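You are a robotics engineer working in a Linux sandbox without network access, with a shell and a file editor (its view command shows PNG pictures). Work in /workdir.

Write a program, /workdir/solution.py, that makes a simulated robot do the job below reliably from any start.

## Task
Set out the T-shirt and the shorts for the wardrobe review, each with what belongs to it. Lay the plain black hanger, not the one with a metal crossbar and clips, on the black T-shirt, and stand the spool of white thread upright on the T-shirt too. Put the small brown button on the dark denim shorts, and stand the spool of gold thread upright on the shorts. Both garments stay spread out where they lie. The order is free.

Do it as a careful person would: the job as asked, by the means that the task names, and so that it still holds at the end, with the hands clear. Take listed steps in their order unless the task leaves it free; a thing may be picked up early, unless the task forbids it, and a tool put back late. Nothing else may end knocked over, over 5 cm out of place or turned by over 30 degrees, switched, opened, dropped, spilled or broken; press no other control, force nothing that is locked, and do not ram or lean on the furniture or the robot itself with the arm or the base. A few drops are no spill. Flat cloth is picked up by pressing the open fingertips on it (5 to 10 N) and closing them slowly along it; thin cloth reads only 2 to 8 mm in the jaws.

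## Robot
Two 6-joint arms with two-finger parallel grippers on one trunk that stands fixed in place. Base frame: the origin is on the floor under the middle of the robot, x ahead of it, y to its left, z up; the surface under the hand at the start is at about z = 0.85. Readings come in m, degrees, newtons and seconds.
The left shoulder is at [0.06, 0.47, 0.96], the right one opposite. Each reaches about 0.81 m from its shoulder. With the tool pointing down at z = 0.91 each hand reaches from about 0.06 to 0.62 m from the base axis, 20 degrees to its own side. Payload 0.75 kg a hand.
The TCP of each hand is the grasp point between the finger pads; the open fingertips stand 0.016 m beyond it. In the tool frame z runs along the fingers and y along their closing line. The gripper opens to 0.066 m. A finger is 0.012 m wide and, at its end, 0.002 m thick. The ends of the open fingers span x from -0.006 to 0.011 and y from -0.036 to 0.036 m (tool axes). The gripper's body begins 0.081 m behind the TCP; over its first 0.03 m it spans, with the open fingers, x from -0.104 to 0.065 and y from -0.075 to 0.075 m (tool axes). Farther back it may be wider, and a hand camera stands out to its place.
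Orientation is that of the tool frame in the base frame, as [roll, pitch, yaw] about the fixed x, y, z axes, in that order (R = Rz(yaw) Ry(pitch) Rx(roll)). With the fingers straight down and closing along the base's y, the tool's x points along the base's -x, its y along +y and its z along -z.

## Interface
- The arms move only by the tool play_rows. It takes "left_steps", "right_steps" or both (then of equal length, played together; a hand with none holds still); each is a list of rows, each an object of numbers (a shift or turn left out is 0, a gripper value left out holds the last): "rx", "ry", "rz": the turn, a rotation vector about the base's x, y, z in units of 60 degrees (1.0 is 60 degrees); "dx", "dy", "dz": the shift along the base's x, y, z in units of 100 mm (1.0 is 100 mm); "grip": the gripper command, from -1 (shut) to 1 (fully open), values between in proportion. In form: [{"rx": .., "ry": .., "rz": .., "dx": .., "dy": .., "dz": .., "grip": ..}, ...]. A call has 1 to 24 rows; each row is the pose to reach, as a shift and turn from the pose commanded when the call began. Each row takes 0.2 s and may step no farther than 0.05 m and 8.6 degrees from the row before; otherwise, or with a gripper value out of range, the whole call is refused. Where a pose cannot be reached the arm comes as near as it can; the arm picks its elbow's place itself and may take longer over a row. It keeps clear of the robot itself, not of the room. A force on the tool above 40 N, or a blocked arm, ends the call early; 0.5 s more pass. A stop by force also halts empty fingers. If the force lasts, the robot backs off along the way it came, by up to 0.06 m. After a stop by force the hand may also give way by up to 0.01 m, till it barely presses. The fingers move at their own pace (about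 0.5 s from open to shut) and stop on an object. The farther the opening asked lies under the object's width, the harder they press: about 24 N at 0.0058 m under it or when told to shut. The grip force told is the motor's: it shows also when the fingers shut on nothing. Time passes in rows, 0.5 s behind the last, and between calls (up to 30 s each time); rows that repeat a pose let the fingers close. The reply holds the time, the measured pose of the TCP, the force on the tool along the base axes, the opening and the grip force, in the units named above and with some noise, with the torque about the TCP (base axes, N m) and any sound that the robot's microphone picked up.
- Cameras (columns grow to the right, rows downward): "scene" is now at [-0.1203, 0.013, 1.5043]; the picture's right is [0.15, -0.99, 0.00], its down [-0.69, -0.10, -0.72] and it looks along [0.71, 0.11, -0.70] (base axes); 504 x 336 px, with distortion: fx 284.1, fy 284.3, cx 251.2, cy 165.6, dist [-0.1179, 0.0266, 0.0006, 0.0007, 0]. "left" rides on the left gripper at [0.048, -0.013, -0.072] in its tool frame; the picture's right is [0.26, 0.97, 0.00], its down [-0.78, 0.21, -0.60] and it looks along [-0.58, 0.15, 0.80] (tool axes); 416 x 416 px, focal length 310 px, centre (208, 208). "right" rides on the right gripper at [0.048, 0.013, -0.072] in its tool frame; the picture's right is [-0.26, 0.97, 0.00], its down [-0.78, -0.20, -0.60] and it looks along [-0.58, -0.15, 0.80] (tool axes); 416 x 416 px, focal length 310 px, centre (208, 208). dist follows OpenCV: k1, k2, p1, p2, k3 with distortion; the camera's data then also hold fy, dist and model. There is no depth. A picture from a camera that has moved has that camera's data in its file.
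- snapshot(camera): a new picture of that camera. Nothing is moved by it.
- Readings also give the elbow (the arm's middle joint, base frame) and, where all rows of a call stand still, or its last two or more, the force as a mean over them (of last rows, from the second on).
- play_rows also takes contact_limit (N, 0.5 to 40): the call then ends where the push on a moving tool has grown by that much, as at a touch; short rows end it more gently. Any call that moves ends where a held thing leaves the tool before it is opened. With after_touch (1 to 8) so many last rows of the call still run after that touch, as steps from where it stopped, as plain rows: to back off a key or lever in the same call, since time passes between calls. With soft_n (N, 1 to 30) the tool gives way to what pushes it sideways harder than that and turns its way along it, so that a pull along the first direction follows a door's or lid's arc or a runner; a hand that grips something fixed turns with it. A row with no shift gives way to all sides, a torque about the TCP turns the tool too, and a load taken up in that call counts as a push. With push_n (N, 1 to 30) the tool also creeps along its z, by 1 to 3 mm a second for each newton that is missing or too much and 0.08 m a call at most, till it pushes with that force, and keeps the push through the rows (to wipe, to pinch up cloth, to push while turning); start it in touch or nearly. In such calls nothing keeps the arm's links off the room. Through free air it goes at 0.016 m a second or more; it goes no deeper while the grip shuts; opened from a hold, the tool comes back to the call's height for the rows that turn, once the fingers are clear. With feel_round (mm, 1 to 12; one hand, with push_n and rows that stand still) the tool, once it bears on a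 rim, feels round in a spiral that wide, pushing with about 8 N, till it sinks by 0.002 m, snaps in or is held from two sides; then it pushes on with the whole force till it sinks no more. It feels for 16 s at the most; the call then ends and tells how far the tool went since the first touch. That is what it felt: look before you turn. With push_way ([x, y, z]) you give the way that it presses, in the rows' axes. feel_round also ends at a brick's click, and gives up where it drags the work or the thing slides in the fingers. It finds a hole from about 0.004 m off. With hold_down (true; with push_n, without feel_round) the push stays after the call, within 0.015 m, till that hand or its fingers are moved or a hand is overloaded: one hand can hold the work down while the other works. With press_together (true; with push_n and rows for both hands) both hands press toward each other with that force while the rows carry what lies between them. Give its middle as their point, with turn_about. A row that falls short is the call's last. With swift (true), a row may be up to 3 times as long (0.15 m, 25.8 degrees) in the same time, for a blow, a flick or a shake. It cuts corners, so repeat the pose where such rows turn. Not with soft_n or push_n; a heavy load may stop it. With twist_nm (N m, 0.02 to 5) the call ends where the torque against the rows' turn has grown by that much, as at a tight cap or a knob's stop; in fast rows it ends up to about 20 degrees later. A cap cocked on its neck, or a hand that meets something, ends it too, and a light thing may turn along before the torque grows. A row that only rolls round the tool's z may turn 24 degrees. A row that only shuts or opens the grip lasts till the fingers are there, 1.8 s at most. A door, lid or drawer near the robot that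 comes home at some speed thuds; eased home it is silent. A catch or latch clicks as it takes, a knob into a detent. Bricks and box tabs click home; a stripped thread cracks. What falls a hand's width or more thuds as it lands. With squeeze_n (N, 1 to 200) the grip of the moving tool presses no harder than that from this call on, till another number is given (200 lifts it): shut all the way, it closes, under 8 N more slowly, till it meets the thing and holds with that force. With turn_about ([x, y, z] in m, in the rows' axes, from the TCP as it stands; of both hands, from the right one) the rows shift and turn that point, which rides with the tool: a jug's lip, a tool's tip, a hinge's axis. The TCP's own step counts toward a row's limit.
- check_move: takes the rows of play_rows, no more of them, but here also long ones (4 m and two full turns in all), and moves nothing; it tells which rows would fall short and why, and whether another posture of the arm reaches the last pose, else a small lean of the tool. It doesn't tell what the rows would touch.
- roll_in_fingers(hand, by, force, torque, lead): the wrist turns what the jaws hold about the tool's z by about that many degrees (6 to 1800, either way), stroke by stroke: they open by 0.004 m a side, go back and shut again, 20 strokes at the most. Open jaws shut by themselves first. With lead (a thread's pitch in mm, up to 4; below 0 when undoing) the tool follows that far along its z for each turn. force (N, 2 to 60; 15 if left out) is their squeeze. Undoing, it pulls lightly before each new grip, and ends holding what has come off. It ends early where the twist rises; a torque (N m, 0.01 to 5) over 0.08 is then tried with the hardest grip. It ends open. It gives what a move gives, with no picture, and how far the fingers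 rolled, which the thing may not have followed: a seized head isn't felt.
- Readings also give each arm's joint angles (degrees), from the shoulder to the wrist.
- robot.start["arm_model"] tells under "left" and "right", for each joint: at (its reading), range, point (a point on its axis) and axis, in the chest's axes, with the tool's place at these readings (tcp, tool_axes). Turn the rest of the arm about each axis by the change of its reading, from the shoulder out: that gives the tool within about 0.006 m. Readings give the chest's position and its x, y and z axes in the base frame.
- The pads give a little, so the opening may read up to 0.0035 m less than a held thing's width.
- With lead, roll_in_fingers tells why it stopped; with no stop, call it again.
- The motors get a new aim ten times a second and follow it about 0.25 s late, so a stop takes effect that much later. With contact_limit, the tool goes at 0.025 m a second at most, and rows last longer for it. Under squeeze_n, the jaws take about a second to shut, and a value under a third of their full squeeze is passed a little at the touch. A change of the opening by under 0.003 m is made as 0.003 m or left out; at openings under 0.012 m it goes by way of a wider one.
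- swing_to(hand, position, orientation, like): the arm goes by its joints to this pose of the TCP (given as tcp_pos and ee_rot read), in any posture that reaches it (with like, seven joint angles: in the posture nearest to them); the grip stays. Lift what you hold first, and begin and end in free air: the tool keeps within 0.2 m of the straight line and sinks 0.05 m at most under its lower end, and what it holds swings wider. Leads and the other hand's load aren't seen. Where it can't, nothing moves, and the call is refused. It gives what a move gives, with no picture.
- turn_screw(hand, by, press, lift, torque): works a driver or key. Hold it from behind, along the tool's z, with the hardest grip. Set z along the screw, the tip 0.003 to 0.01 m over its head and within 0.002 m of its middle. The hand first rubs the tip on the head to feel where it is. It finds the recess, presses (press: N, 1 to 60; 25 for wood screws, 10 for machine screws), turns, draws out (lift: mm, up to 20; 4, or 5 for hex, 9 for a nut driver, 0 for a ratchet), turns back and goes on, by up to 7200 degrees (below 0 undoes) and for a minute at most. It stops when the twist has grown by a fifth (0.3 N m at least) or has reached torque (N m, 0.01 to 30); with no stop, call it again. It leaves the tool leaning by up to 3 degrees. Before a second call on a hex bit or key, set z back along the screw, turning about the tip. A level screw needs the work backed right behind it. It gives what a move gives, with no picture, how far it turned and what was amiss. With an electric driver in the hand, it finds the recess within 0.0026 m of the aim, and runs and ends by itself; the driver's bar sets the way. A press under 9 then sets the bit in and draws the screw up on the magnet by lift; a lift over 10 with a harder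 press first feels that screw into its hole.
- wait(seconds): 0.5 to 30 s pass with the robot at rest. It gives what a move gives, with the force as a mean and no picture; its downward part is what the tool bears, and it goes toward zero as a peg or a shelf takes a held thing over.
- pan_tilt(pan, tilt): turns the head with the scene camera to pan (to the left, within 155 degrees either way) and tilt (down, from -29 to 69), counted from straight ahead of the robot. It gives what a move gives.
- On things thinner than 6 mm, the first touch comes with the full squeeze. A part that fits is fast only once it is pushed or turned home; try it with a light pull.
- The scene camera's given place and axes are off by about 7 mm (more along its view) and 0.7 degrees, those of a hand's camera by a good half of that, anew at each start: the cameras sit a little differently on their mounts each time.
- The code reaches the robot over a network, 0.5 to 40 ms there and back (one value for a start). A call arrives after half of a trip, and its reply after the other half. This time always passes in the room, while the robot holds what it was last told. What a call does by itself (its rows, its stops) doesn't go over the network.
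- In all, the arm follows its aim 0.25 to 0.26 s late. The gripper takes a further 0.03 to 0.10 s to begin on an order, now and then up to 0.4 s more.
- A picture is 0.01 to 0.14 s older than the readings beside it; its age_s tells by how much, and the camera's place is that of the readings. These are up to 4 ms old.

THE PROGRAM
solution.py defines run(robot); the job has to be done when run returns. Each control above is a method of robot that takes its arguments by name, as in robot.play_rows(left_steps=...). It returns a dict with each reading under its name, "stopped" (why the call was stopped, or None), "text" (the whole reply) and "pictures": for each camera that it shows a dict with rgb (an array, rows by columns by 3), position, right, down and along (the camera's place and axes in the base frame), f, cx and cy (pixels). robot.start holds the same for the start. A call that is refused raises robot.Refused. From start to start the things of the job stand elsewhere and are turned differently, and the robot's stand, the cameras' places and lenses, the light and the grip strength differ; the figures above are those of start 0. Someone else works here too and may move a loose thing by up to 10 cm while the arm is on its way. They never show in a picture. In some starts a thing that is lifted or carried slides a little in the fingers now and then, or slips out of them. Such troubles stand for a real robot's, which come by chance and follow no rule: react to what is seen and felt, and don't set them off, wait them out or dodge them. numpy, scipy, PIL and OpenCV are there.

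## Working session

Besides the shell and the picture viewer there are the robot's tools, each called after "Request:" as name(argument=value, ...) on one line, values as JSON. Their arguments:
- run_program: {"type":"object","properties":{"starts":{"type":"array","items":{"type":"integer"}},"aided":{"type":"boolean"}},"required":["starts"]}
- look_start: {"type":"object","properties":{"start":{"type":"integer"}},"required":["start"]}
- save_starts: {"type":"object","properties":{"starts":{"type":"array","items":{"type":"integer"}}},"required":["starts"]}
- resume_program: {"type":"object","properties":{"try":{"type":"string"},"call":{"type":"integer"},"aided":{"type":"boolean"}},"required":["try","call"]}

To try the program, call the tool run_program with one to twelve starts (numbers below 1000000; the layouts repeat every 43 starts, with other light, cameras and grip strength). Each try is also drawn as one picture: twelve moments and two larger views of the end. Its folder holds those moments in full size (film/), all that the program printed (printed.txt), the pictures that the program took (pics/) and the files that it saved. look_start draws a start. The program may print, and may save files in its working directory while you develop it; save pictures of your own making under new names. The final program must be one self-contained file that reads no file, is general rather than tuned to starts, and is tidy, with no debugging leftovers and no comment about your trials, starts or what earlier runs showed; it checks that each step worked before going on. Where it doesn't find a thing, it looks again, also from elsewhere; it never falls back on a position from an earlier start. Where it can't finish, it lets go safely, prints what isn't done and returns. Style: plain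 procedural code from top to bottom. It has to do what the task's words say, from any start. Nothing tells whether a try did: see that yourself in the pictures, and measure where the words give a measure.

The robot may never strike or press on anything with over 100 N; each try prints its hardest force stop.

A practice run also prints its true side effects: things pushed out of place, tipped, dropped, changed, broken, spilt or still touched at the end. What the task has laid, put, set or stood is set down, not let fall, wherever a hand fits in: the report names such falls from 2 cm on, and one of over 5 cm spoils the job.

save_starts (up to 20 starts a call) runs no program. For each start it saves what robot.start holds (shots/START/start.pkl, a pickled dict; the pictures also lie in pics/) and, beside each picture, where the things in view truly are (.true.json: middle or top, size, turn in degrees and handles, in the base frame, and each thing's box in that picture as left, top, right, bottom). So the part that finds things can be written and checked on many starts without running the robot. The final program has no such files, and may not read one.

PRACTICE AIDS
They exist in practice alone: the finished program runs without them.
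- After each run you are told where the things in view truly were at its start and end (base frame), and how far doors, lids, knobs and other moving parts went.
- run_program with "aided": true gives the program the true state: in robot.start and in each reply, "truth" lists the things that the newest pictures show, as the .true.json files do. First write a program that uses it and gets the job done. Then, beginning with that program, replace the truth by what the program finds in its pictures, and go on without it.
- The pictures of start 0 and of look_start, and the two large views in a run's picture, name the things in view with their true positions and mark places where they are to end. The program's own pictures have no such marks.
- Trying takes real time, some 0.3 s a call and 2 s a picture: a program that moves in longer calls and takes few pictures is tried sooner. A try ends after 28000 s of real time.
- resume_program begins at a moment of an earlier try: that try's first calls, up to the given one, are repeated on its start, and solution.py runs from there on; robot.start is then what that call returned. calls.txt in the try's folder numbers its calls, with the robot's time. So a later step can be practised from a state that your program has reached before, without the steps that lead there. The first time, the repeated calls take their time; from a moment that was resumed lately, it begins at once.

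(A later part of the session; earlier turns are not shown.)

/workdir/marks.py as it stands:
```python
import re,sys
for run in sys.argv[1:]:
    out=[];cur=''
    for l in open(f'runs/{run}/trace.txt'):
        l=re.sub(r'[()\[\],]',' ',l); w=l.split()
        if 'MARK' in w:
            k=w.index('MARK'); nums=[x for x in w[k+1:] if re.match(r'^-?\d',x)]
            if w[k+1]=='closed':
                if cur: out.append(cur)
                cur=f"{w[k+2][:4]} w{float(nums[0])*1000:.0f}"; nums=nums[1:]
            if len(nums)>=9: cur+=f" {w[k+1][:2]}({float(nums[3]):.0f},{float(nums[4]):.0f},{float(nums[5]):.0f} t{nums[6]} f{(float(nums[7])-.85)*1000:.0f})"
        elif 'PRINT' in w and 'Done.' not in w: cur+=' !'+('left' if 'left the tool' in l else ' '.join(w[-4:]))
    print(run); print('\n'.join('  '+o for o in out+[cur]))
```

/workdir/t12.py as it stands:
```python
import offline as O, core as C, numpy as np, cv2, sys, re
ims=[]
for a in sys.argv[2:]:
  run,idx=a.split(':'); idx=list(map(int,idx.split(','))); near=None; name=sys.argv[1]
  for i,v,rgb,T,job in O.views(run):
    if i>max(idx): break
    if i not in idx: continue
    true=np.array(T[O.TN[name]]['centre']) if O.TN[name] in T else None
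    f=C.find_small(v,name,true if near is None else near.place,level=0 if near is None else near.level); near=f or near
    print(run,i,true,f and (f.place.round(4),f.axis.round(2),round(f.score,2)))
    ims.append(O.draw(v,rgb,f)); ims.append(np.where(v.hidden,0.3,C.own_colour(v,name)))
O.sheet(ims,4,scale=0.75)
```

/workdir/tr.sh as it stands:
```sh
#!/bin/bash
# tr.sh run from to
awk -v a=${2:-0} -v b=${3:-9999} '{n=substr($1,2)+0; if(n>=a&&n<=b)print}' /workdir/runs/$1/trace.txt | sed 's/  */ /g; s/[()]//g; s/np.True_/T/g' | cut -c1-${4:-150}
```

Request:
run_program(starts=[43,45,47,50,52,53,54,55,56,57], aided=true)

```text
start 43: the program ran to its end; ended at 285 s after 227 calls; force stops 0; side effects: none; picture: runs/024_start43/film.png
truly, at the start (base frame, m): T-shirt hanger middle [0.466, -0.01, 0.854], turned -90.0 degrees; black T-shirt middle [0.548, -0.47, 0.852], its own corners (two of the hem, then the upper outer ends) [[0.26, -0.235, 0.852], [0.26, -0.705, 0.852], [0.728, -0.78, 0.851], [0.728, -0.161, 0.851]], the middle of its top edge [0.812, -0.47, 0.852], 100% lying open; thread spool middle [0.661, -0.1, 0.871], turned -115.0 degrees; button middle [0.398, 0.468, 0.852], turned -8.0 degrees; denim shorts middle [0.649, 0.35, 0.853], its own corners (two of the hem, then the upper outer ends) [[0.463, 0.613, 0.852], [0.463, 0.087, 0.852], [0.837, 0.151, 0.855], [0.837, 0.548, 0.859]], the middle of its top edge [0.837, 0.35, 0.852], 100% lying open; gold topstitching thread middle [0.414, 0.403, 0.871], turned -113.0 degrees
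truly, at the end (base frame, m): T-shirt hanger middle [0.595, -0.504, 0.858], turned -142.0 degrees; black T-shirt middle [0.548, -0.47, 0.852], its own corners (two of the hem, then the upper outer ends) [[0.26, -0.235, 0.852], [0.26, -0.705, 0.852], [0.728, -0.78, 0.851], [0.728, -0.161, 0.851]], the middle of its top edge [0.812, -0.47, 0.852], 100% lying open; thread spool middle [0.429, -0.353, 0.875], turned -127.0 degrees; button middle [0.58, 0.273, 0.857], turned -29.0 degrees; denim shorts middle [0.649, 0.35, 0.853], its own corners (two of the hem, then the upper outer ends) [[0.463, 0.613, 0.852], [0.463, 0.087, 0.852], [0.837, 0.15, 0.853], [0.837, 0.549, 0.857]], the middle of its top edge [0.837, 0.35, 0.852], 100% lying open; gold topstitching thread middle [0.607, 0.465, 0.876], turned -106.0 degrees
Done. x1

start 45: the program ran to its end; ended at 279 s after 222 calls; force stops 0; side effects: none; picture: runs/024_start45/film.png
truly, at the start (base frame, m): T-shirt hanger middle [0.466, -0.11, 0.854], turned -90.0 degrees; black T-shirt middle [0.548, -0.57, 0.852], its own corners (two of the hem, then the upper outer ends) [[0.26, -0.335, 0.852], [0.26, -0.805, 0.852], [0.728, -0.88, 0.851], [0.728, -0.261, 0.851]], the middle of its top edge [0.812, -0.57, 0.852], 100% lying open; thread spool middle [0.705, -0.122, 0.871], turned 108.0 degrees; button middle [0.302, 0.232, 0.852], turned -159.0 degrees; denim shorts middle [0.649, 0.25, 0.853], its own corners (two of the hem, then the upper outer ends) [[0.463, 0.513, 0.852], [0.463, -0.013, 0.852], [0.837, 0.051, 0.855], [0.837, 0.448, 0.859]], the middle of its top edge [0.837, 0.25, 0.852], 100% lying open; gold topstitching thread middle [0.397, 0.337, 0.871], turned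 -175.0 degrees
truly, at the end (base frame, m): T-shirt hanger middle [0.567, -0.598, 0.858], turned -145.0 degrees; black T-shirt middle [0.548, -0.57, 0.852], its own corners (two of the hem, then the upper outer ends) [[0.26, -0.335, 0.852], [0.26, -0.805, 0.852], [0.728, -0.88, 0.851], [0.728, -0.261, 0.851]], the middle of its top edge [0.812, -0.57, 0.852], 100% lying open; thread spool middle [0.404, -0.449, 0.875], turned 85.0 degrees; button middle [0.526, 0.169, 0.857], turned -155.0 degrees; denim shorts middle [0.649, 0.25, 0.853], its own corners (two of the hem, then the upper outer ends) [[0.463, 0.514, 0.852], [0.463, -0.013, 0.852], [0.837, 0.05, 0.853], [0.837, 0.449, 0.857]], the middle of its top edge [0.837, 0.25, 0.852], 100% lying open; gold topstitching thread middle [0.595, 0.345, 0.876], turned -171.0 degrees
Done. x1

start 47: the program ran to its end; ended at 284 s after 221 calls; force stops 1, the hardest at 40 N; side effects: none; picture: runs/024_start47/film.png
truly, at the start (base frame, m): T-shirt hanger middle [0.466, -0.11, 0.854], turned -90.0 degrees; black T-shirt middle [0.548, -0.57, 0.852], its own corners (two of the hem, then the upper outer ends) [[0.26, -0.335, 0.852], [0.26, -0.805, 0.852], [0.728, -0.88, 0.851], [0.728, -0.261, 0.851]], the middle of its top edge [0.812, -0.57, 0.852], 100% lying open; thread spool middle [0.652, -0.125, 0.871], turned 84.0 degrees; button middle [0.25, 0.144, 0.852], turned 175.0 degrees; denim shorts middle [0.649, 0.25, 0.853], its own corners (two of the hem, then the upper outer ends) [[0.463, 0.513, 0.852], [0.463, -0.013, 0.852], [0.837, 0.051, 0.855], [0.837, 0.448, 0.859]], the middle of its top edge [0.837, 0.25, 0.852], 100% lying open; gold topstitching thread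 middle [0.363, 0.221, 0.871], turned -9.0 degrees
truly, at the end (base frame, m): T-shirt hanger middle [0.593, -0.612, 0.858], turned -147.0 degrees; black T-shirt middle [0.548, -0.57, 0.852], its own corners (two of the hem, then the upper outer ends) [[0.26, -0.335, 0.852], [0.26, -0.805, 0.852], [0.728, -0.88, 0.851], [0.728, -0.261, 0.851]], the middle of its top edge [0.812, -0.57, 0.852], 100% lying open; thread spool middle [0.418, -0.46, 0.875], turned 54.0 degrees; button middle [0.535, 0.189, 0.857], turned -157.0 degrees; denim shorts middle [0.649, 0.25, 0.853], its own corners (two of the hem, then the upper outer ends) [[0.463, 0.514, 0.852], [0.463, -0.013, 0.852], [0.837, 0.05, 0.853], [0.837, 0.449, 0.857]], the middle of its top edge [0.837, 0.25, 0.852], 100% lying open; gold topstitching thread middle [0.599, 0.358, 0.876], turned 18.0 degrees
Done. x1

start 50: the program ran to its end; ended at 595 s after 370 calls; force stops 0; side effects: none; picture: runs/024_start50/film.png
truly, at the start (base frame, m): T-shirt hanger middle [0.466, -0.01, 0.854], turned -90.0 degrees; black T-shirt middle [0.548, -0.47, 0.852], its own corners (two of the hem, then the upper outer ends) [[0.26, -0.235, 0.852], [0.26, -0.705, 0.852], [0.728, -0.78, 0.851], [0.728, -0.161, 0.851]], the middle of its top edge [0.812, -0.47, 0.852], 100% lying open; thread spool middle [0.654, -0.051, 0.871], turned -163.0 degrees; button middle [0.364, 0.449, 0.852], turned 112.0 degrees; denim shorts middle [0.649, 0.35, 0.853], its own corners (two of the hem, then the upper outer ends) [[0.463, 0.613, 0.852], [0.463, 0.087, 0.852], [0.837, 0.151, 0.855], [0.837, 0.548, 0.859]], the middle of its top edge [0.837, 0.35, 0.852], 100% lying open; gold topstitching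 thread middle [0.244, 0.399, 0.871], turned -129.0 degrees
truly, at the end (base frame, m): T-shirt hanger middle [0.602, -0.516, 0.858], turned -143.0 degrees; black T-shirt middle [0.544, -0.465, 0.852], its own corners (two of the hem, then the upper outer ends) [[0.256, -0.232, 0.852], [0.26, -0.701, 0.852], [0.723, -0.774, 0.851], [0.724, -0.158, 0.851]], the middle of its top edge [0.807, -0.464, 0.852], 100% lying open; thread spool middle [0.703, -0.001, 0.871], turned -169.0 degrees; button middle [0.567, 0.249, 0.857], turned 78.0 degrees; denim shorts middle [0.649, 0.35, 0.853], its own corners (two of the hem, then the upper outer ends) [[0.463, 0.614, 0.852], [0.463, 0.087, 0.852], [0.837, 0.15, 0.853], [0.837, 0.549, 0.857]], the middle of its top edge [0.837, 0.35, 0.852], 100% lying open; gold topstitching thread middle [0.611, 0.439, 0.876], turned -108.0 degrees
white spool: white spool is not where it was x6 | white spool: white spool is not seen where it was x15 | Not done: white spool x1

start 52: the program ran to its end; ended at 293 s after 221 calls; force stops 0; side effects: none; picture: runs/024_start52/film.png
truly, at the start (base frame, m): T-shirt hanger middle [0.466, -0.01, 0.854], turned -90.0 degrees; black T-shirt middle [0.548, -0.47, 0.852], its own corners (two of the hem, then the upper outer ends) [[0.26, -0.235, 0.852], [0.26, -0.705, 0.852], [0.727, -0.78, 0.851], [0.728, -0.161, 0.851]], the middle of its top edge [0.812, -0.47, 0.852], 100% lying open; thread spool middle [0.629, 0.037, 0.871], turned 50.0 degrees; button middle [0.409, 0.382, 0.852], turned 103.0 degrees; denim shorts middle [0.649, 0.35, 0.853], its own corners (two of the hem, then the upper outer ends) [[0.463, 0.613, 0.852], [0.463, 0.087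, 0.852], [0.837, 0.151, 0.855], [0.837, 0.547, 0.859]], the middle of its top edge [0.838, 0.35, 0.852], 100% lying open; gold topstitching thread middle [0.431, 0.429, 0.871], turned 80.0 degrees
truly, at the end (base frame, m): T-shirt hanger middle [0.59, -0.503, 0.858], turned -142.0 degrees; black T-shirt middle [0.548, -0.47, 0.852], its own corners (two of the hem, then the upper outer ends) [[0.26, -0.235, 0.852], [0.26, -0.705, 0.852], [0.727, -0.78, 0.851], [0.728, -0.161, 0.851]], the middle of its top edge [0.812, -0.47, 0.852], 100% lying open; thread spool middle [0.429, -0.353, 0.875], turned 12.0 degrees; button middle [0.561, 0.249, 0.857], turned 96.0 degrees; denim shorts middle [0.649, 0.35, 0.853], its own corners (two of the hem, then the upper outer ends) [[0.463, 0.613, 0.852], [0.463, 0.086, 0.852], [0.837, 0.15, 0.853], [0.837, 0.549, 0.857]], the middle of its top edge [0.837, 0.35, 0.852], 100% lying open; gold topstitching thread middle [0.611, 0.44, 0.876], turned 84.0 degrees
Done. x1

start 53: the program ran to its end; ended at 293 s after 228 calls; force stops 1, the hardest at 40 N; side effects: none; picture: runs/024_start53/film.png
truly, at the start (base frame, m): T-shirt hanger middle [0.466, -0.11, 0.854], turned -90.0 degrees; black T-shirt middle [0.548, -0.57, 0.852], its own corners (two of the hem, then the upper outer ends) [[0.26, -0.335, 0.852], [0.26, -0.805, 0.852], [0.728, -0.88, 0.851], [0.728, -0.261, 0.851]], the middle of its top edge [0.812, -0.57, 0.852], 100% lying open; thread spool middle [0.727, -0.099, 0.871], turned 57.0 degrees; button middle [0.319, 0.286, 0.852], turned 59.0 degrees; denim shorts middle [0.649, 0.25, 0.853], its own corners (two of the hem, then the upper outer ends) [[0.463, 0.513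, 0.852], [0.463, -0.013, 0.852], [0.837, 0.051, 0.855], [0.837, 0.448, 0.859]], the middle of its top edge [0.837, 0.25, 0.852], 100% lying open; gold topstitching thread middle [0.314, 0.43, 0.871], turned -118.0 degrees
truly, at the end (base frame, m): T-shirt hanger middle [0.612, -0.604, 0.858], turned -145.0 degrees; black T-shirt middle [0.548, -0.57, 0.852], its own corners (two of the hem, then the upper outer ends) [[0.26, -0.335, 0.852], [0.26, -0.805, 0.852], [0.728, -0.88, 0.851], [0.728, -0.261, 0.851]], the middle of its top edge [0.812, -0.57, 0.852], 100% lying open; thread spool middle [0.463, -0.461, 0.875], turned 18.0 degrees; button middle [0.534, 0.177, 0.857], turned 63.0 degrees; denim shorts middle [0.649, 0.25, 0.853], its own corners (two of the hem, then the upper outer ends) [[0.463, 0.513, 0.852], [0.463, -0.013, 0.852], [0.837, 0.05, 0.853], [0.837, 0.449, 0.857]], the middle of its top edge [0.837, 0.25, 0.852], 100% lying open; gold topstitching thread middle [0.598, 0.356, 0.876], turned -120.0 degrees
white spool: white spool is not where it was x1 | Done. x1

start 54: the program ran to its end; ended at 237 s after 171 calls; force stops 0; side effects: none; picture: runs/024_start54/film.png
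truly, at the start (base frame, m): T-shirt hanger middle [0.466, -0.11, 0.854], turned -90.0 degrees; black T-shirt middle [0.548, -0.57, 0.852], its own corners (two of the hem, then the upper outer ends) [[0.26, -0.335, 0.852], [0.26, -0.805, 0.852], [0.727, -0.88, 0.851], [0.728, -0.261, 0.851]], the middle of its top edge [0.812, -0.57, 0.852], 100% lying open; thread spool middle [0.64, -0.148, 0.871], turned 96.0 degrees; button middle [0.293, 0.255, 0.852], turned -40.0 degrees; denim shorts middle [0.649, 0.25, 0.853], its own corners (two of the hem, then the upper outer ends) [[0.463, 0.513, 0.852], [0.463, -0.013, 0.852], [0.837, 0.051, 0.855], [0.837, 0.447, 0.859]], the middle of its top edge [0.838, 0.25, 0.852], 100% lying open; gold topstitching thread middle [0.325, 0.413, 0.871], turned 142.0 degrees
truly, at the end (base frame, m): T-shirt hanger middle [0.547, -0.602, 0.858], turned -147.0 degrees; black T-shirt middle [0.548, -0.57, 0.852], its own corners (two of the hem, then the upper outer ends) [[0.26, -0.335, 0.852], [0.26, -0.805, 0.852], [0.727, -0.88, 0.851], [0.728, -0.261, 0.851]], the middle of its top edge [0.812, -0.57, 0.852], 100% lying open; thread spool middle [0.382, -0.447, 0.875], turned 74.0 degrees; button middle [0.512, 0.357, 0.857], turned -12.0 degrees; denim shorts middle [0.649, 0.25, 0.853], its own corners (two of the hem, then the upper outer ends) [[0.463, 0.513, 0.852], [0.463, -0.014, 0.852], [0.837, 0.05, 0.853], [0.837, 0.449, 0.857]], the middle of its top edge [0.838, 0.25, 0.852], 100% lying open; gold topstitching thread middle [0.585, 0.321, 0.876], turned 115.0 degrees
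gold spool: gold spool is not where it was x1 | Done. x1

start 55: the program ran to its end; ended at 1339 s after 1104 calls; force stops 2, the hardest at 40 N; side effects: none; picture: runs/024_start55/film.png
truly, at the start (base frame, m): T-shirt hanger middle [0.466, 0.04, 0.854], turned -90.0 degrees; black T-shirt middle [0.548, -0.42, 0.852], its own corners (two of the hem, then the upper outer ends) [[0.26, -0.185, 0.852], [0.26, -0.655, 0.852], [0.727, -0.73, 0.851], [0.728, -0.111, 0.851]], the middle of its top edge [0.812, -0.42, 0.852], 100% lying open; thread spool middle [0.621, 0.005, 0.871], turned 21.0 degrees; button middle [0.277, 0.268, 0.852], turned 69.0 degrees; denim shorts middle [0.649, 0.4, 0.853], its own corners (two of the hem, then the upper outer ends) [[0.463, 0.663, 0.852], [0.463, 0.137, 0.852], [0.837, 0.201, 0.855], [0.837, 0.597, 0.859]], the middle of its top edge [0.838, 0.4, 0.852], 100% lying open; gold topstitching thread middle [0.242, 0.541, 0.871], turned -168.0 degrees
truly, at the end (base frame, m): T-shirt hanger middle [0.461, 0.057, 0.854], turned -67.0 degrees; black T-shirt middle [0.548, -0.42, 0.852], its own corners (two of the hem, then the upper outer ends) [[0.26, -0.185, 0.852], [0.26, -0.655, 0.852], [0.727, -0.73, 0.851], [0.728, -0.111, 0.851]], the middle of its top edge [0.812, -0.42, 0.852], 100% lying open; thread spool middle [0.54, -0.401, 0.875], turned -10.0 degrees; button middle [0.585, 0.31, 0.857], turned 95.0 degrees; denim shorts middle [0.649, 0.4, 0.853], its own corners (two of the hem, then the upper outer ends) [[0.463, 0.663, 0.852], [0.463, 0.136, 0.852], [0.837, 0.2, 0.853], [0.837, 0.599, 0.857]], the middle of its top edge [0.838, 0.4, 0.852], 100% lying open; gold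 topstitching thread middle [0.61, 0.487, 0.876], turned 172.0 degrees
hanger: hanger is not in fingers x4 | hanger: hanger is out of reach x6 | Not done: hanger x1

start 56: the program ran to its end; ended at 269 s after 216 calls; force stops 0; side effects: none; picture: runs/024_start56/film.png
truly, at the start (base frame, m): T-shirt hanger middle [0.466, -0.11, 0.854], turned -90.0 degrees; black T-shirt middle [0.548, -0.57, 0.852], its own corners (two of the hem, then the upper outer ends) [[0.26, -0.335, 0.852], [0.26, -0.805, 0.852], [0.727, -0.88, 0.851], [0.728, -0.261, 0.851]], the middle of its top edge [0.812, -0.57, 0.852], 100% lying open; thread spool middle [0.648, -0.107, 0.871], turned 110.0 degrees; button middle [0.373, 0.234, 0.852], turned 0.0 degrees; denim shorts middle [0.649, 0.25, 0.853], its own corners (two of the hem, then the upper outer ends) [[0.463, 0.513, 0.852], [0.463, -0.013, 0.852], [0.837, 0.051, 0.855], [0.837, 0.447, 0.859]], the middle of its top edge [0.838, 0.25, 0.852], 100% lying open; gold topstitching thread middle [0.424, 0.431, 0.871], turned 19.0 degrees
truly, at the end (base frame, m): T-shirt hanger middle [0.567, -0.611, 0.858], turned -137.0 degrees; black T-shirt middle [0.548, -0.57, 0.852], its own corners (two of the hem, then the upper outer ends) [[0.26, -0.335, 0.852], [0.26, -0.805, 0.852], [0.727, -0.88, 0.851], [0.728, -0.261, 0.851]], the middle of its top edge [0.812, -0.57, 0.852], 100% lying open; thread spool middle [0.427, -0.46, 0.875], turned 78.0 degrees; button middle [0.525, 0.169, 0.857], turned 7.0 degrees; denim shorts middle [0.649, 0.25, 0.853], its own corners (two of the hem, then the upper outer ends) [[0.463, 0.513, 0.852], [0.463, -0.013, 0.852], [0.837, 0.05, 0.853], [0.837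, 0.449, 0.857]], the middle of its top edge [0.838, 0.25, 0.852], 100% lying open; gold topstitching thread middle [0.596, 0.346, 0.876], turned 13.0 degrees
Done. x1

start 57: the program ran to its end; ended at 272 s after 214 calls; force stops 0; side effects: none; picture: runs/024_start57/film.png
truly, at the start (base frame, m): T-shirt hanger middle [0.466, -0.06, 0.854], turned -90.0 degrees; black T-shirt middle [0.548, -0.52, 0.852], its own corners (two of the hem, then the upper outer ends) [[0.26, -0.285, 0.852], [0.26, -0.755, 0.852], [0.727, -0.83, 0.851], [0.728, -0.211, 0.851]], the middle of its top edge [0.812, -0.52, 0.852], 100% lying open; thread spool middle [0.643, -0.139, 0.871], turned -67.0 degrees; button middle [0.267, 0.188, 0.852], turned 70.0 degrees; denim shorts middle [0.649, 0.3, 0.853], its own corners (two of the hem, then the upper outer ends) [[0.463, 0.563, 0.852], [0.463, 0.037, 0.852], [0.837, 0.101, 0.855], [0.837, 0.497, 0.859]], the middle of its top edge [0.838, 0.3, 0.852], 100% lying open; gold topstitching thread middle [0.415, 0.258, 0.871], turned -75.0 degrees
truly, at the end (base frame, m): T-shirt hanger middle [0.584, -0.562, 0.858], turned -145.0 degrees; black T-shirt middle [0.548, -0.52, 0.852], its own corners (two of the hem, then the upper outer ends) [[0.26, -0.285, 0.852], [0.26, -0.755, 0.852], [0.727, -0.83, 0.851], [0.728, -0.211, 0.851]], the middle of its top edge [0.812, -0.52, 0.852], 100% lying open; thread spool middle [0.416, -0.426, 0.875], turned -93.0 degrees; button middle [0.547, 0.217, 0.857], turned 98.0 degrees; denim shorts middle [0.649, 0.3, 0.853], its own corners (two of the hem, then the upper outer ends) [[0.463, 0.563, 0.852], [0.463, 0.036, 0.852], [0.837, 0.1, 0.853],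 [0.837, 0.499, 0.857]], the middle of its top edge [0.838, 0.3, 0.852], 100% lying open; gold topstitching thread middle [0.606, 0.393, 0.876], turned -52.0 degrees
Done. x1
```

```bash
cd /workdir; python3 marks.py $(ls runs | grep ^024)
```

```text
024_start43
  hang w15 cl(-2,13,-13 t90 f0) ca(9,8,-14 t90 f38) re(9,7,-14 t90 f9)
  whit w24 cl(-1,-1,-2 t0 f1) ca(-2,-1,-2 t1 f36) re(-1,-1,-2 t1 f0)
  whit w25 cl(-2,0,-8 t0 f0) ca(-3,-1,-7 t0 f31) re(-2,-1,-8 t2 f7)
  gold w24 cl(-4,0,-6 t3 f1) ca(-4,1,-6 t4 f30) re(-4,1,-5 t4 f10)
  butt w20 cl(-8,-0,-14 t0 f0) ca(-8,3,-15 t1 f28) re(-8,3,-15 t1 f8)
024_start45
  hang w15 cl(-1,5,-14 t90 f0) ca(4,6,-13 t90 f39) re(4,6,-13 t90 f9)
  whit w23 cl(-5,4,-19 t0 f0) ca(-5,5,-19 t1 f29) re(-5,6,-19 t0 f0)
  whit w25 cl(-3,-1,-7 t0 f0) ca(-4,-0,-7 t0 f32) re(-4,-0,-7 t2 f10)
  gold w25 cl(-5,2,-6 t2 f0) ca(-4,2,-6 t3 f28) re(-4,2,-6 t3 f9)
  butt w21 cl(-4,6,-14 t0 f0) ca(-3,5,-13 t2 f28) re(-3,6,-14 t2 f7)
024_start47
  hang w15 cl(-2,14,-12 t90 f0) ca(5,3,-13 t89 f33) re(5,3,-12 t89 f4)
  whit w25 cl(-4,1,-4 t0 f0) ca(-3,2,-4 t1 f33) re(-3,1,-4 t1 f0)
  whit w25 cl(-3,3,-7 t0 f0) ca(-3,1,-8 t0 f28) re(-2,1,-8 t2 f8)
  gold w25 cl(-1,3,-8 t0 f0) ca(-2,1,-8 t0 f27) re(-2,1,-8 t0 f8)
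  butt w21 cl(-4,6,-15 t0 f0) ca(-5,1,-14 t0 f27) re(-4,2,-15 t1 f7)
024_start50
  hang w15 cl(-4,20,-12 t90 f0) ca(10,6,-15 t87 f30) re(10,6,-15 t88 f2) !not where it was !seen where it was !not where it was !seen where it was !not where it was !seen where it was !seen where it was
  gold w24 cl(-2,-1,-9 t0 f0) ca(-2,-0,-13 t1 f23) re(-1,0,-13 t1 f4)
  butt w20 cl(-6,0,-14 t0 f0) ca(-8,1,-14 t1 f26) re(-8,2,-14 t1 f8) !seen where it was !seen where it was !seen where it was !seen where it was !not where it was !seen where it was !seen where it was !seen where it was !not where it was !seen where it was !seen where it was !seen where it was !not where it was !seen where it was !Not done: white spool
024_start52
  hang w15 cl(-1,16,-14 t90 f0) ca(11,6,-12 t88 f41) re(10,6,-12 t88 f2)
  whit w23 cl(-6,-2,-16 t0 f0) ca(-6,0,-17 t1 f29) re(-7,-1,-17 t2 f0)
  whit w25 cl(-3,0,-8 t0 f0) ca(-4,0,-7 t0 f32) re(-3,-0,-7 t2 f9)
  gold w25 cl(-2,1,-6 t0 f0) ca(-2,-0,-6 t0 f27) re(-2,0,-6 t0 f9)
  butt w21 cl(-5,2,-14 t0 f0) ca(-3,3,-15 t1 f26) re(-3,2,-15 t1 f8)
024_start53
  hang w15 cl(-2,9,-11 t91 f-2) ca(12,12,-13 t91 f33) re(12,11,-13 t91 f4) !not where it was
  whit w24 cl(1,-12,-12 t0 f1) ca(1,-14,-13 t0 f33) re(2,-15,-12 t3 f0)
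  whit w24 cl(-3,-6,-10 t1 f0) ca(-5,0,-11 t1 f29) re(-4,-1,-11 t2 f7)
  gold w24 cl(-3,0,-8 t0 f0) ca(-3,-0,-8 t0 f26) re(-3,-0,-8 t0 f8)
  butt w20 cl(-5,2,-15 t1 f0) ca(-6,2,-15 t1 f25) re(-5,1,-14 t1 f9)
024_start54
  hang w15 cl(-2,9,-12 t90 f0) ca(5,4,-17 t88 f21) re(5,4,-17 t89 f2)
  whit w24 cl(-2,0,-8 t1 f0) ca(-2,0,-9 t0 f30) re(-1,0,-9 t2 f12) !not where it was
  gold w24 cl(-4,0,-8 t3 f0) ca(-4,1,-8 t3 f26) re(-4,1,-9 t3 f7)
  butt w20 cl(-3,4,-15 t0 f0) ca(-5,2,-15 t1 f27) re(-5,2,-14 t1 f8)
024_start55
  hang w7 cl(2,22,-12 t90 f0) !not in the fingers
  hang w8 cl(1,23,-10 t90 f0) !not in the fingers
  hang w0 cl(2,36,-18 t90 f0) !not in the fingers
  hang w8 cl(-8,27,-10 t90 f-1) !not in the fingers
  hang w15 cl(2,-7,-13 t90 f0) ca(2,-8,-13 t90 f45) re(2,-8,-14 t90 f0)
  hang w15 cl(4,-10,-14 t90 f0) ca(4,-10,-14 t90 f40) re(4,-10,-13 t89 f-1)
  hang w15 cl(2,-9,-14 t90 f-1) ca(3,-9,-13 t90 f37) re(4,-9,-14 t90 f-1)
  whit w24 cl(-145,51,-31 t90 f0) ca(13,1,-11 t1 f36) re(15,2,-12 t2 f0)
  whit w24 cl(-1,-7,-8 t0 f0) ca(-2,-0,-7 t1 f29) re(-2,-0,-7 t1 f9)
  gold w24 cl(-2,-2,-6 t0 f0) ca(-3,-1,-6 t0 f27) re(-3,-0,-6 t1 f8)
  butt w20 cl(-4,3,-14 t0 f0) ca(-5,1,-14 t0 f25) re(-4,2,-14 t0 f8)
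  hang w15 cl(3,-8,-14 t90 f0) ca(3,-9,-14 t90 f38) re(4,-9,-14 t90 f0)
  hang w15 cl(3,-8,-14 t90 f0) ca(3,-9,-14 t90 f39) re(4,-10,-14 t90 f7)
  hang w15 cl(4,-10,-14 t90 f0) ca(4,-10,-14 t90 f43) re(4,-11,-13 t91 f-2)
  hang w15 cl(4,-11,-14 t90 f-1) ca(4,-12,-14 t90 f33) re(4,-11,-13 t90 f6)
  hang w15 cl(2,-8,-14 t90 f0) ca(2,-8,-14 t90 f36) re(3,-8,-13 t89 f2)
  hang w15 cl(2,-8,-14 t90 f0) ca(3,-9,-13 t91 f37) re(2,-9,-14 t90 f0)
  hang w15 cl(3,-10,-14 t90 f0) ca(3,-10,-14 t90 f41) re(4,-10,-14 t90 f-1)
  hang w15 cl(3,-10,-14 t90 f0) ca(2,-10,-14 t90 f41) re(3,-10,-13 t90 f0) !is out of reach !is out of reach !is out of reach !is out of reach !is out of reach !is out of reach !PRINT Not done: hanger
024_start56
  hang w15 cl(0,3,-14 t90 f0) ca(2,6,-16 t88 f28) re(3,6,-16 t88 f2)
  whit w24 cl(-5,2,-16 t0 f0) ca(-4,2,-16 t2 f34) re(-6,4,-16 t1 f0)
  whit w24 cl(-3,-4,-11 t1 f0) ca(-5,-1,-9 t1 f32) re(-4,-0,-10 t3 f11)
  gold w25 cl(-4,2,-6 t3 f0) ca(-4,2,-8 t4 f26) re(-4,2,-7 t4 f7)
  butt w20 cl(-1,7,-16 t0 f0) ca(-2,5,-16 t1 f25) re(-2,6,-15 t1 f6)
024_start57
  hang w15 cl(-2,10,-13 t90 f0) ca(8,8,-14 t91 f34) re(8,8,-14 t90 f6)
  whit w24 cl(-0,-2,-10 t0 f1) ca(-0,-2,-10 t0 f33) re(-0,-2,-10 t1 f0)
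  whit w24 cl(-5,-5,-10 t0 f0) ca(-6,-2,-11 t0 f30) re(-5,-1,-11 t2 f9)
  gold w24 cl(-4,5,-9 t0 f0) ca(-6,1,-8 t0 f28) re(-5,2,-8 t0 f9)
  butt w20 cl(-2,10,-13 t0 f0) ca(-5,5,-14 t0 f27) re(-4,5,-14 t0 f8)
```

```bash
cd /workdir && ./tr.sh 024_start50 0 9999 130 | grep "white" | sed -n 2,16p; echo; ./tr.sh 024_start55 0 250 130 | grep -v "leg\|survey" | head -40
```

```text
[65] seen white spool [ 0.6562, -0.0569, 0.8646], [-0.04, 0.01, 1. ], 0.95 1.0
[67] seen white spool [ 0.7019, -0.0074, 0.8648], [-0. , 0.01, 1. ], 0.91 1.0
[67] PRINT Setback with the white spool: the white spool is not where it was
[72] seen white spool [ 0.7064, -0.006 , 0.8635], [-0. , 0.02, 1. ], 0.95 1.0
[74] seen white spool None 1.0
[74] PRINT Setback with the white spool: the white spool is not seen where it was
[80] seen white spool [ 0.7059, -0.0063, 0.8634], [-0. , 0.02, 1. ], 0.95 1.0
[83] seen white spool [0.7789, 0.031 , 0.8415], [ 0.99, 0.08, -0.14], 0.85 1.0
[83] PRINT Setback with the white spool: the white spool is not where it was
[91] seen white spool [ 0.7143, -0.0163, 0.8542], [-0.04, -0.03, 1. ], 0.85 0.92
[98] seen white spool [ 0.706 , -0.0057, 0.8635], [-0.02, 0.01, 1. ], 0.95 1.0
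[100] seen white spool None 1.0
[100] PRINT Setback with the white spool: the white spool is not seen where it was
[106] seen white spool [ 0.7055, -0.0066, 0.8634], [-0.03, 0.01, 1. ], 0.95 1.0
[109] seen white spool [0.7922, 0.0354, 0.8394], [ 0.99, 0.02, -0.13], 0.84 1.0

[11] seen hanger [0.4742, 0.0483, 0.8531], 1.8, 0.98 1.0
[13] seen hanger [0.4649, 0.0399, 0.8531], 2.2, 1.0 1.0
[28] seen hanger [0.4644, 0.0382, 0.8548], 1.9, 0.9 1.0
[32] miss [ 0.0047 -0.0012 0.0002] 36
[34] MARK closed hanger 0.0068 [0.4628 0.0247 0.8658] [[ 2.2, 22.3, -11.8], 90, [0.85, 0.858]]
[35] PRINT Setback with the hanger: the hanger is not in the fingers
[42] seen hanger [0.4664, 0.0502, 0.8534], 9.2, 0.97 1.0
[45] seen hanger [0.459 , 0.0365, 0.8534], 9.3, 1.0 1.0
[61] seen hanger [0.4576, 0.0355, 0.8534], 8.7, 0.84 1.0
[65] miss [ 0.0033 -0.0004 0.0005] 40
[67] MARK closed hanger 0.0083 [0.4562 0.0259 0.8642] [[ 0.8, 23.1, -10.2], 90, [0.85, 0.858]]
[68] PRINT Setback with the hanger: the hanger is not in the fingers
[75] seen hanger [0.4594, 0.0496, 0.8521], 11.6, 0.97 1.0
[78] seen hanger [0.4521, 0.0387, 0.8521], 11.8, 1.0 1.0
[86] seen hanger [0.4531, 0.0267, 0.8608], 11.6, 0.85 1.0
[90] miss [ 0.0002 0.0004 -0.0026] 40
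[92] MARK closed hanger 0.0 [0.4568 0.0088 0.872 ] [[ 2.2, 36.2, -18. ], 90, [0.85, 0.858]]
[93] PRINT Setback with the hanger: the hanger is not in the fingers
[99] seen hanger [0.467 , 0.0453, 0.8583], 12.3, 0.97 1.0
[102] seen hanger [0.4624, 0.0263, 0.8582], 12.1, 1.0 1.0
[121] seen hanger [0.4596, 0.035 , 0.8529], 11.9, 1.0 1.0
[125] miss [ 0.0059 -0.0019 0.0006] 40
[127] MARK closed hanger 0.0077 [0.4466 0.0294 0.8639] [[-7.6, 26.6, -9.9], 90, [0.849, 0.859]]
[128] PRINT Setback with the hanger: the hanger is not in the fingers
[135] seen hanger [0.4454, 0.0564, 0.8516], 28.5, 1.0 1.0
[139] seen hanger [0.4381, 0.0465, 0.8515], 23.9, 1.0 0.72
[141] seen hanger [0.4418, 0.0518, 0.8515], 23.9, 0.99 0.96
[154] seen hanger [0.442 , 0.0515, 0.855 ], 23.9, 1.0 0.96
[158] miss [ 0.0025 0.0002 -0.0001] 2
[160] MARK closed hanger 0.0151 [0.4382 0.0614 0.8674] [[ 1.8, -7.4, -13.4], 90, [0.85, 0.858]]
[165] MARK carried [0.4539 0.0696 0.917 ] [[ 2.1, -7.6, -13. ], 90, [0.895, 0.913]]
[200] MARK release [0.4539 0.0697 0.8676] [[ 2.1, -7.7, -13.6], 90, [0.85, 0.859]]
[208] seen hanger [0.4554, 0.058 , 0.854 ], 25.4, 1.0 0.96
[211] seen hanger [0.4596, 0.0619, 0.854 ], 25.4, 1.0 0.96
[231] seen hanger [0.4604, 0.0607, 0.8551], 25.5, 1.0 0.96
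[234] miss [0.0008 0.0009 0. ] 4
[236] MARK closed hanger 0.0151 [0.4551 0.073 0.8675] [[ 3.9, -10. , -13.5], 90, [0.85, 0.858]]
[240] MARK carried [0.4562 0.0714 0.9105] [[ 3.8, -10.4, -13.5], 90, [0.89, 0.905]]
```

```bash
cd /workdir && grep -h -o "Setback with the [a-z ]*: the [a-z ]* is not where it was" runs/0{09,10,14,15,21,24}*/trace.txt | sort | uniq -c; python3 t12.py "white spool" 024_start50:71,73 024_start50:79,82
```

```text
      1 Setback with the button: the button is not where it was
      1 Setback with the gold spool: the gold spool is not where it was
     18 Setback with the hanger: the hanger is not where it was
     10 Setback with the white spool: the white spool is not where it was
024_start50 71 [ 0.703 -0.001  0.871] (array([ 0.7057, -0.0064,  0.8642]), array([0.  , 0.03, 1.  ]), np.float64(0.95))
024_start50 73 [ 0.703 -0.001  0.871] None
024_start50 79 [ 0.703 -0.001  0.871] (array([ 0.7054, -0.0067,  0.8638]), array([0.01, 0.02, 1.  ]), np.float64(0.95))
024_start50 82 [ 0.703 -0.001  0.871] (array([0.7575, 0.0227, 0.8448]), array([ 0.71,  0.68, -0.16]), np.float64(0.84))
```

View /workdir/tmp/a.png

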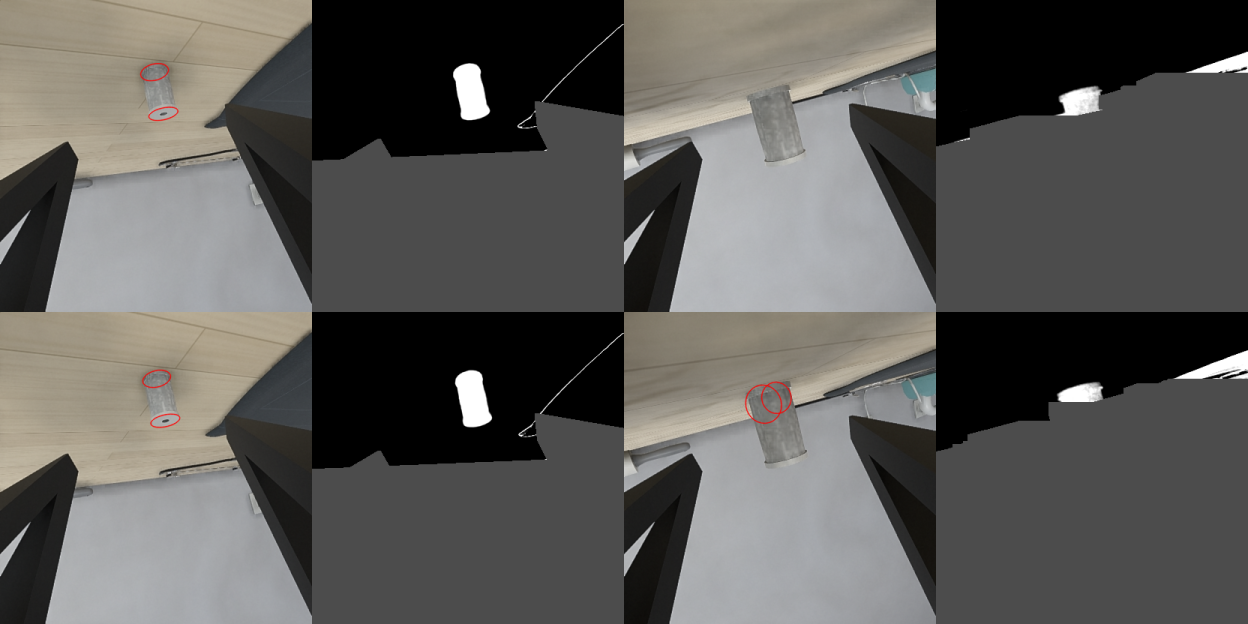

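```bash
cd /workdir && grep -c "hanger is not where it was" runs/0{09,10,14,15,21,24}*/trace.txt | grep -v ":0"; sed -n '/^def hanger_grip/,/^$/p;/^def move_hanger/,/^$/p' tmp/core_v2.py; grep -n "^OPENINGS" -A2 tmp/core_v2.py
```

```text
runs/014_start1/trace.txt:9
runs/014_start3/trace.txt:6
runs/014_start8/trace.txt:3
def hanger_grip(hand, hanger):
    """The point of the bottom bar, near its middle, and the heading and tilt at which the hand grips it."""
    heading = min((hanger.heading + 90, hanger.heading - 90), key=lambda h: abs(wrap(h - radial(hand, hanger.place))))
    options = []
    for aside in np.arange(0, 0.151, 0.01):
        place = hanger.place - aside * direction(heading)
        tilt = lowest_tilt(hand, place + (TIP + CARRY) * UP, heading, 46)
        if tilt is not None:
            options.append((abs(tilt) + 2e4 * aside ** 2, place + (tip_drop(tilt) - BAR_RADIUS) * UP, tilt))
    if not options:
        raise Setback("the hanger is out of reach")
    _, place, tilt = min(options, key=lambda option: option[0])
    return place, heading, tilt

def move_hanger(job, hanger):
    """Take the hanger by the middle of its bottom bar and lay it on the T-shirt."""
    hand = hanger.view.camera
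    place, heading, tilt = hanger_grip(hand, hanger)
    aim(job, hand, place, heading, tilt, 0.05)
    closer = measure(job, hand, "hanger", hanger)
    if not closer:
        raise Setback("the hanger has moved")
    across, along = placed((closer.place - hanger.place)[None, :2], (0, 0), -closer.heading)[0]
    if abs(across) > 0.025 or abs(along) > 0.05 or abs(wrap(closer.heading - hanger.heading)) > 6:
        job.things["hanger"] = closer
        raise Setback("the hanger has moved")
    hanger.place, hanger.heading = hanger.place + across * direction(closer.heading), closer.heading
    place, heading, tilt = hanger_grip(hand, hanger)
    move(job, hand, place + 0.012 * UP, heading, tilt, within=0.003, pace=0.015)
    reach_table(job, hand, place, 0.036)
    close_on(job, hand, hanger, 2 * BAR_RADIUS)
    shape = placed(outline(hanger) - job.load.place[:2], (0, 0), -job.load.heading)
    carry(job, shape, *choose_hanger_pose(job, hand, shape, heading, tilt))
    set_down(job)
```

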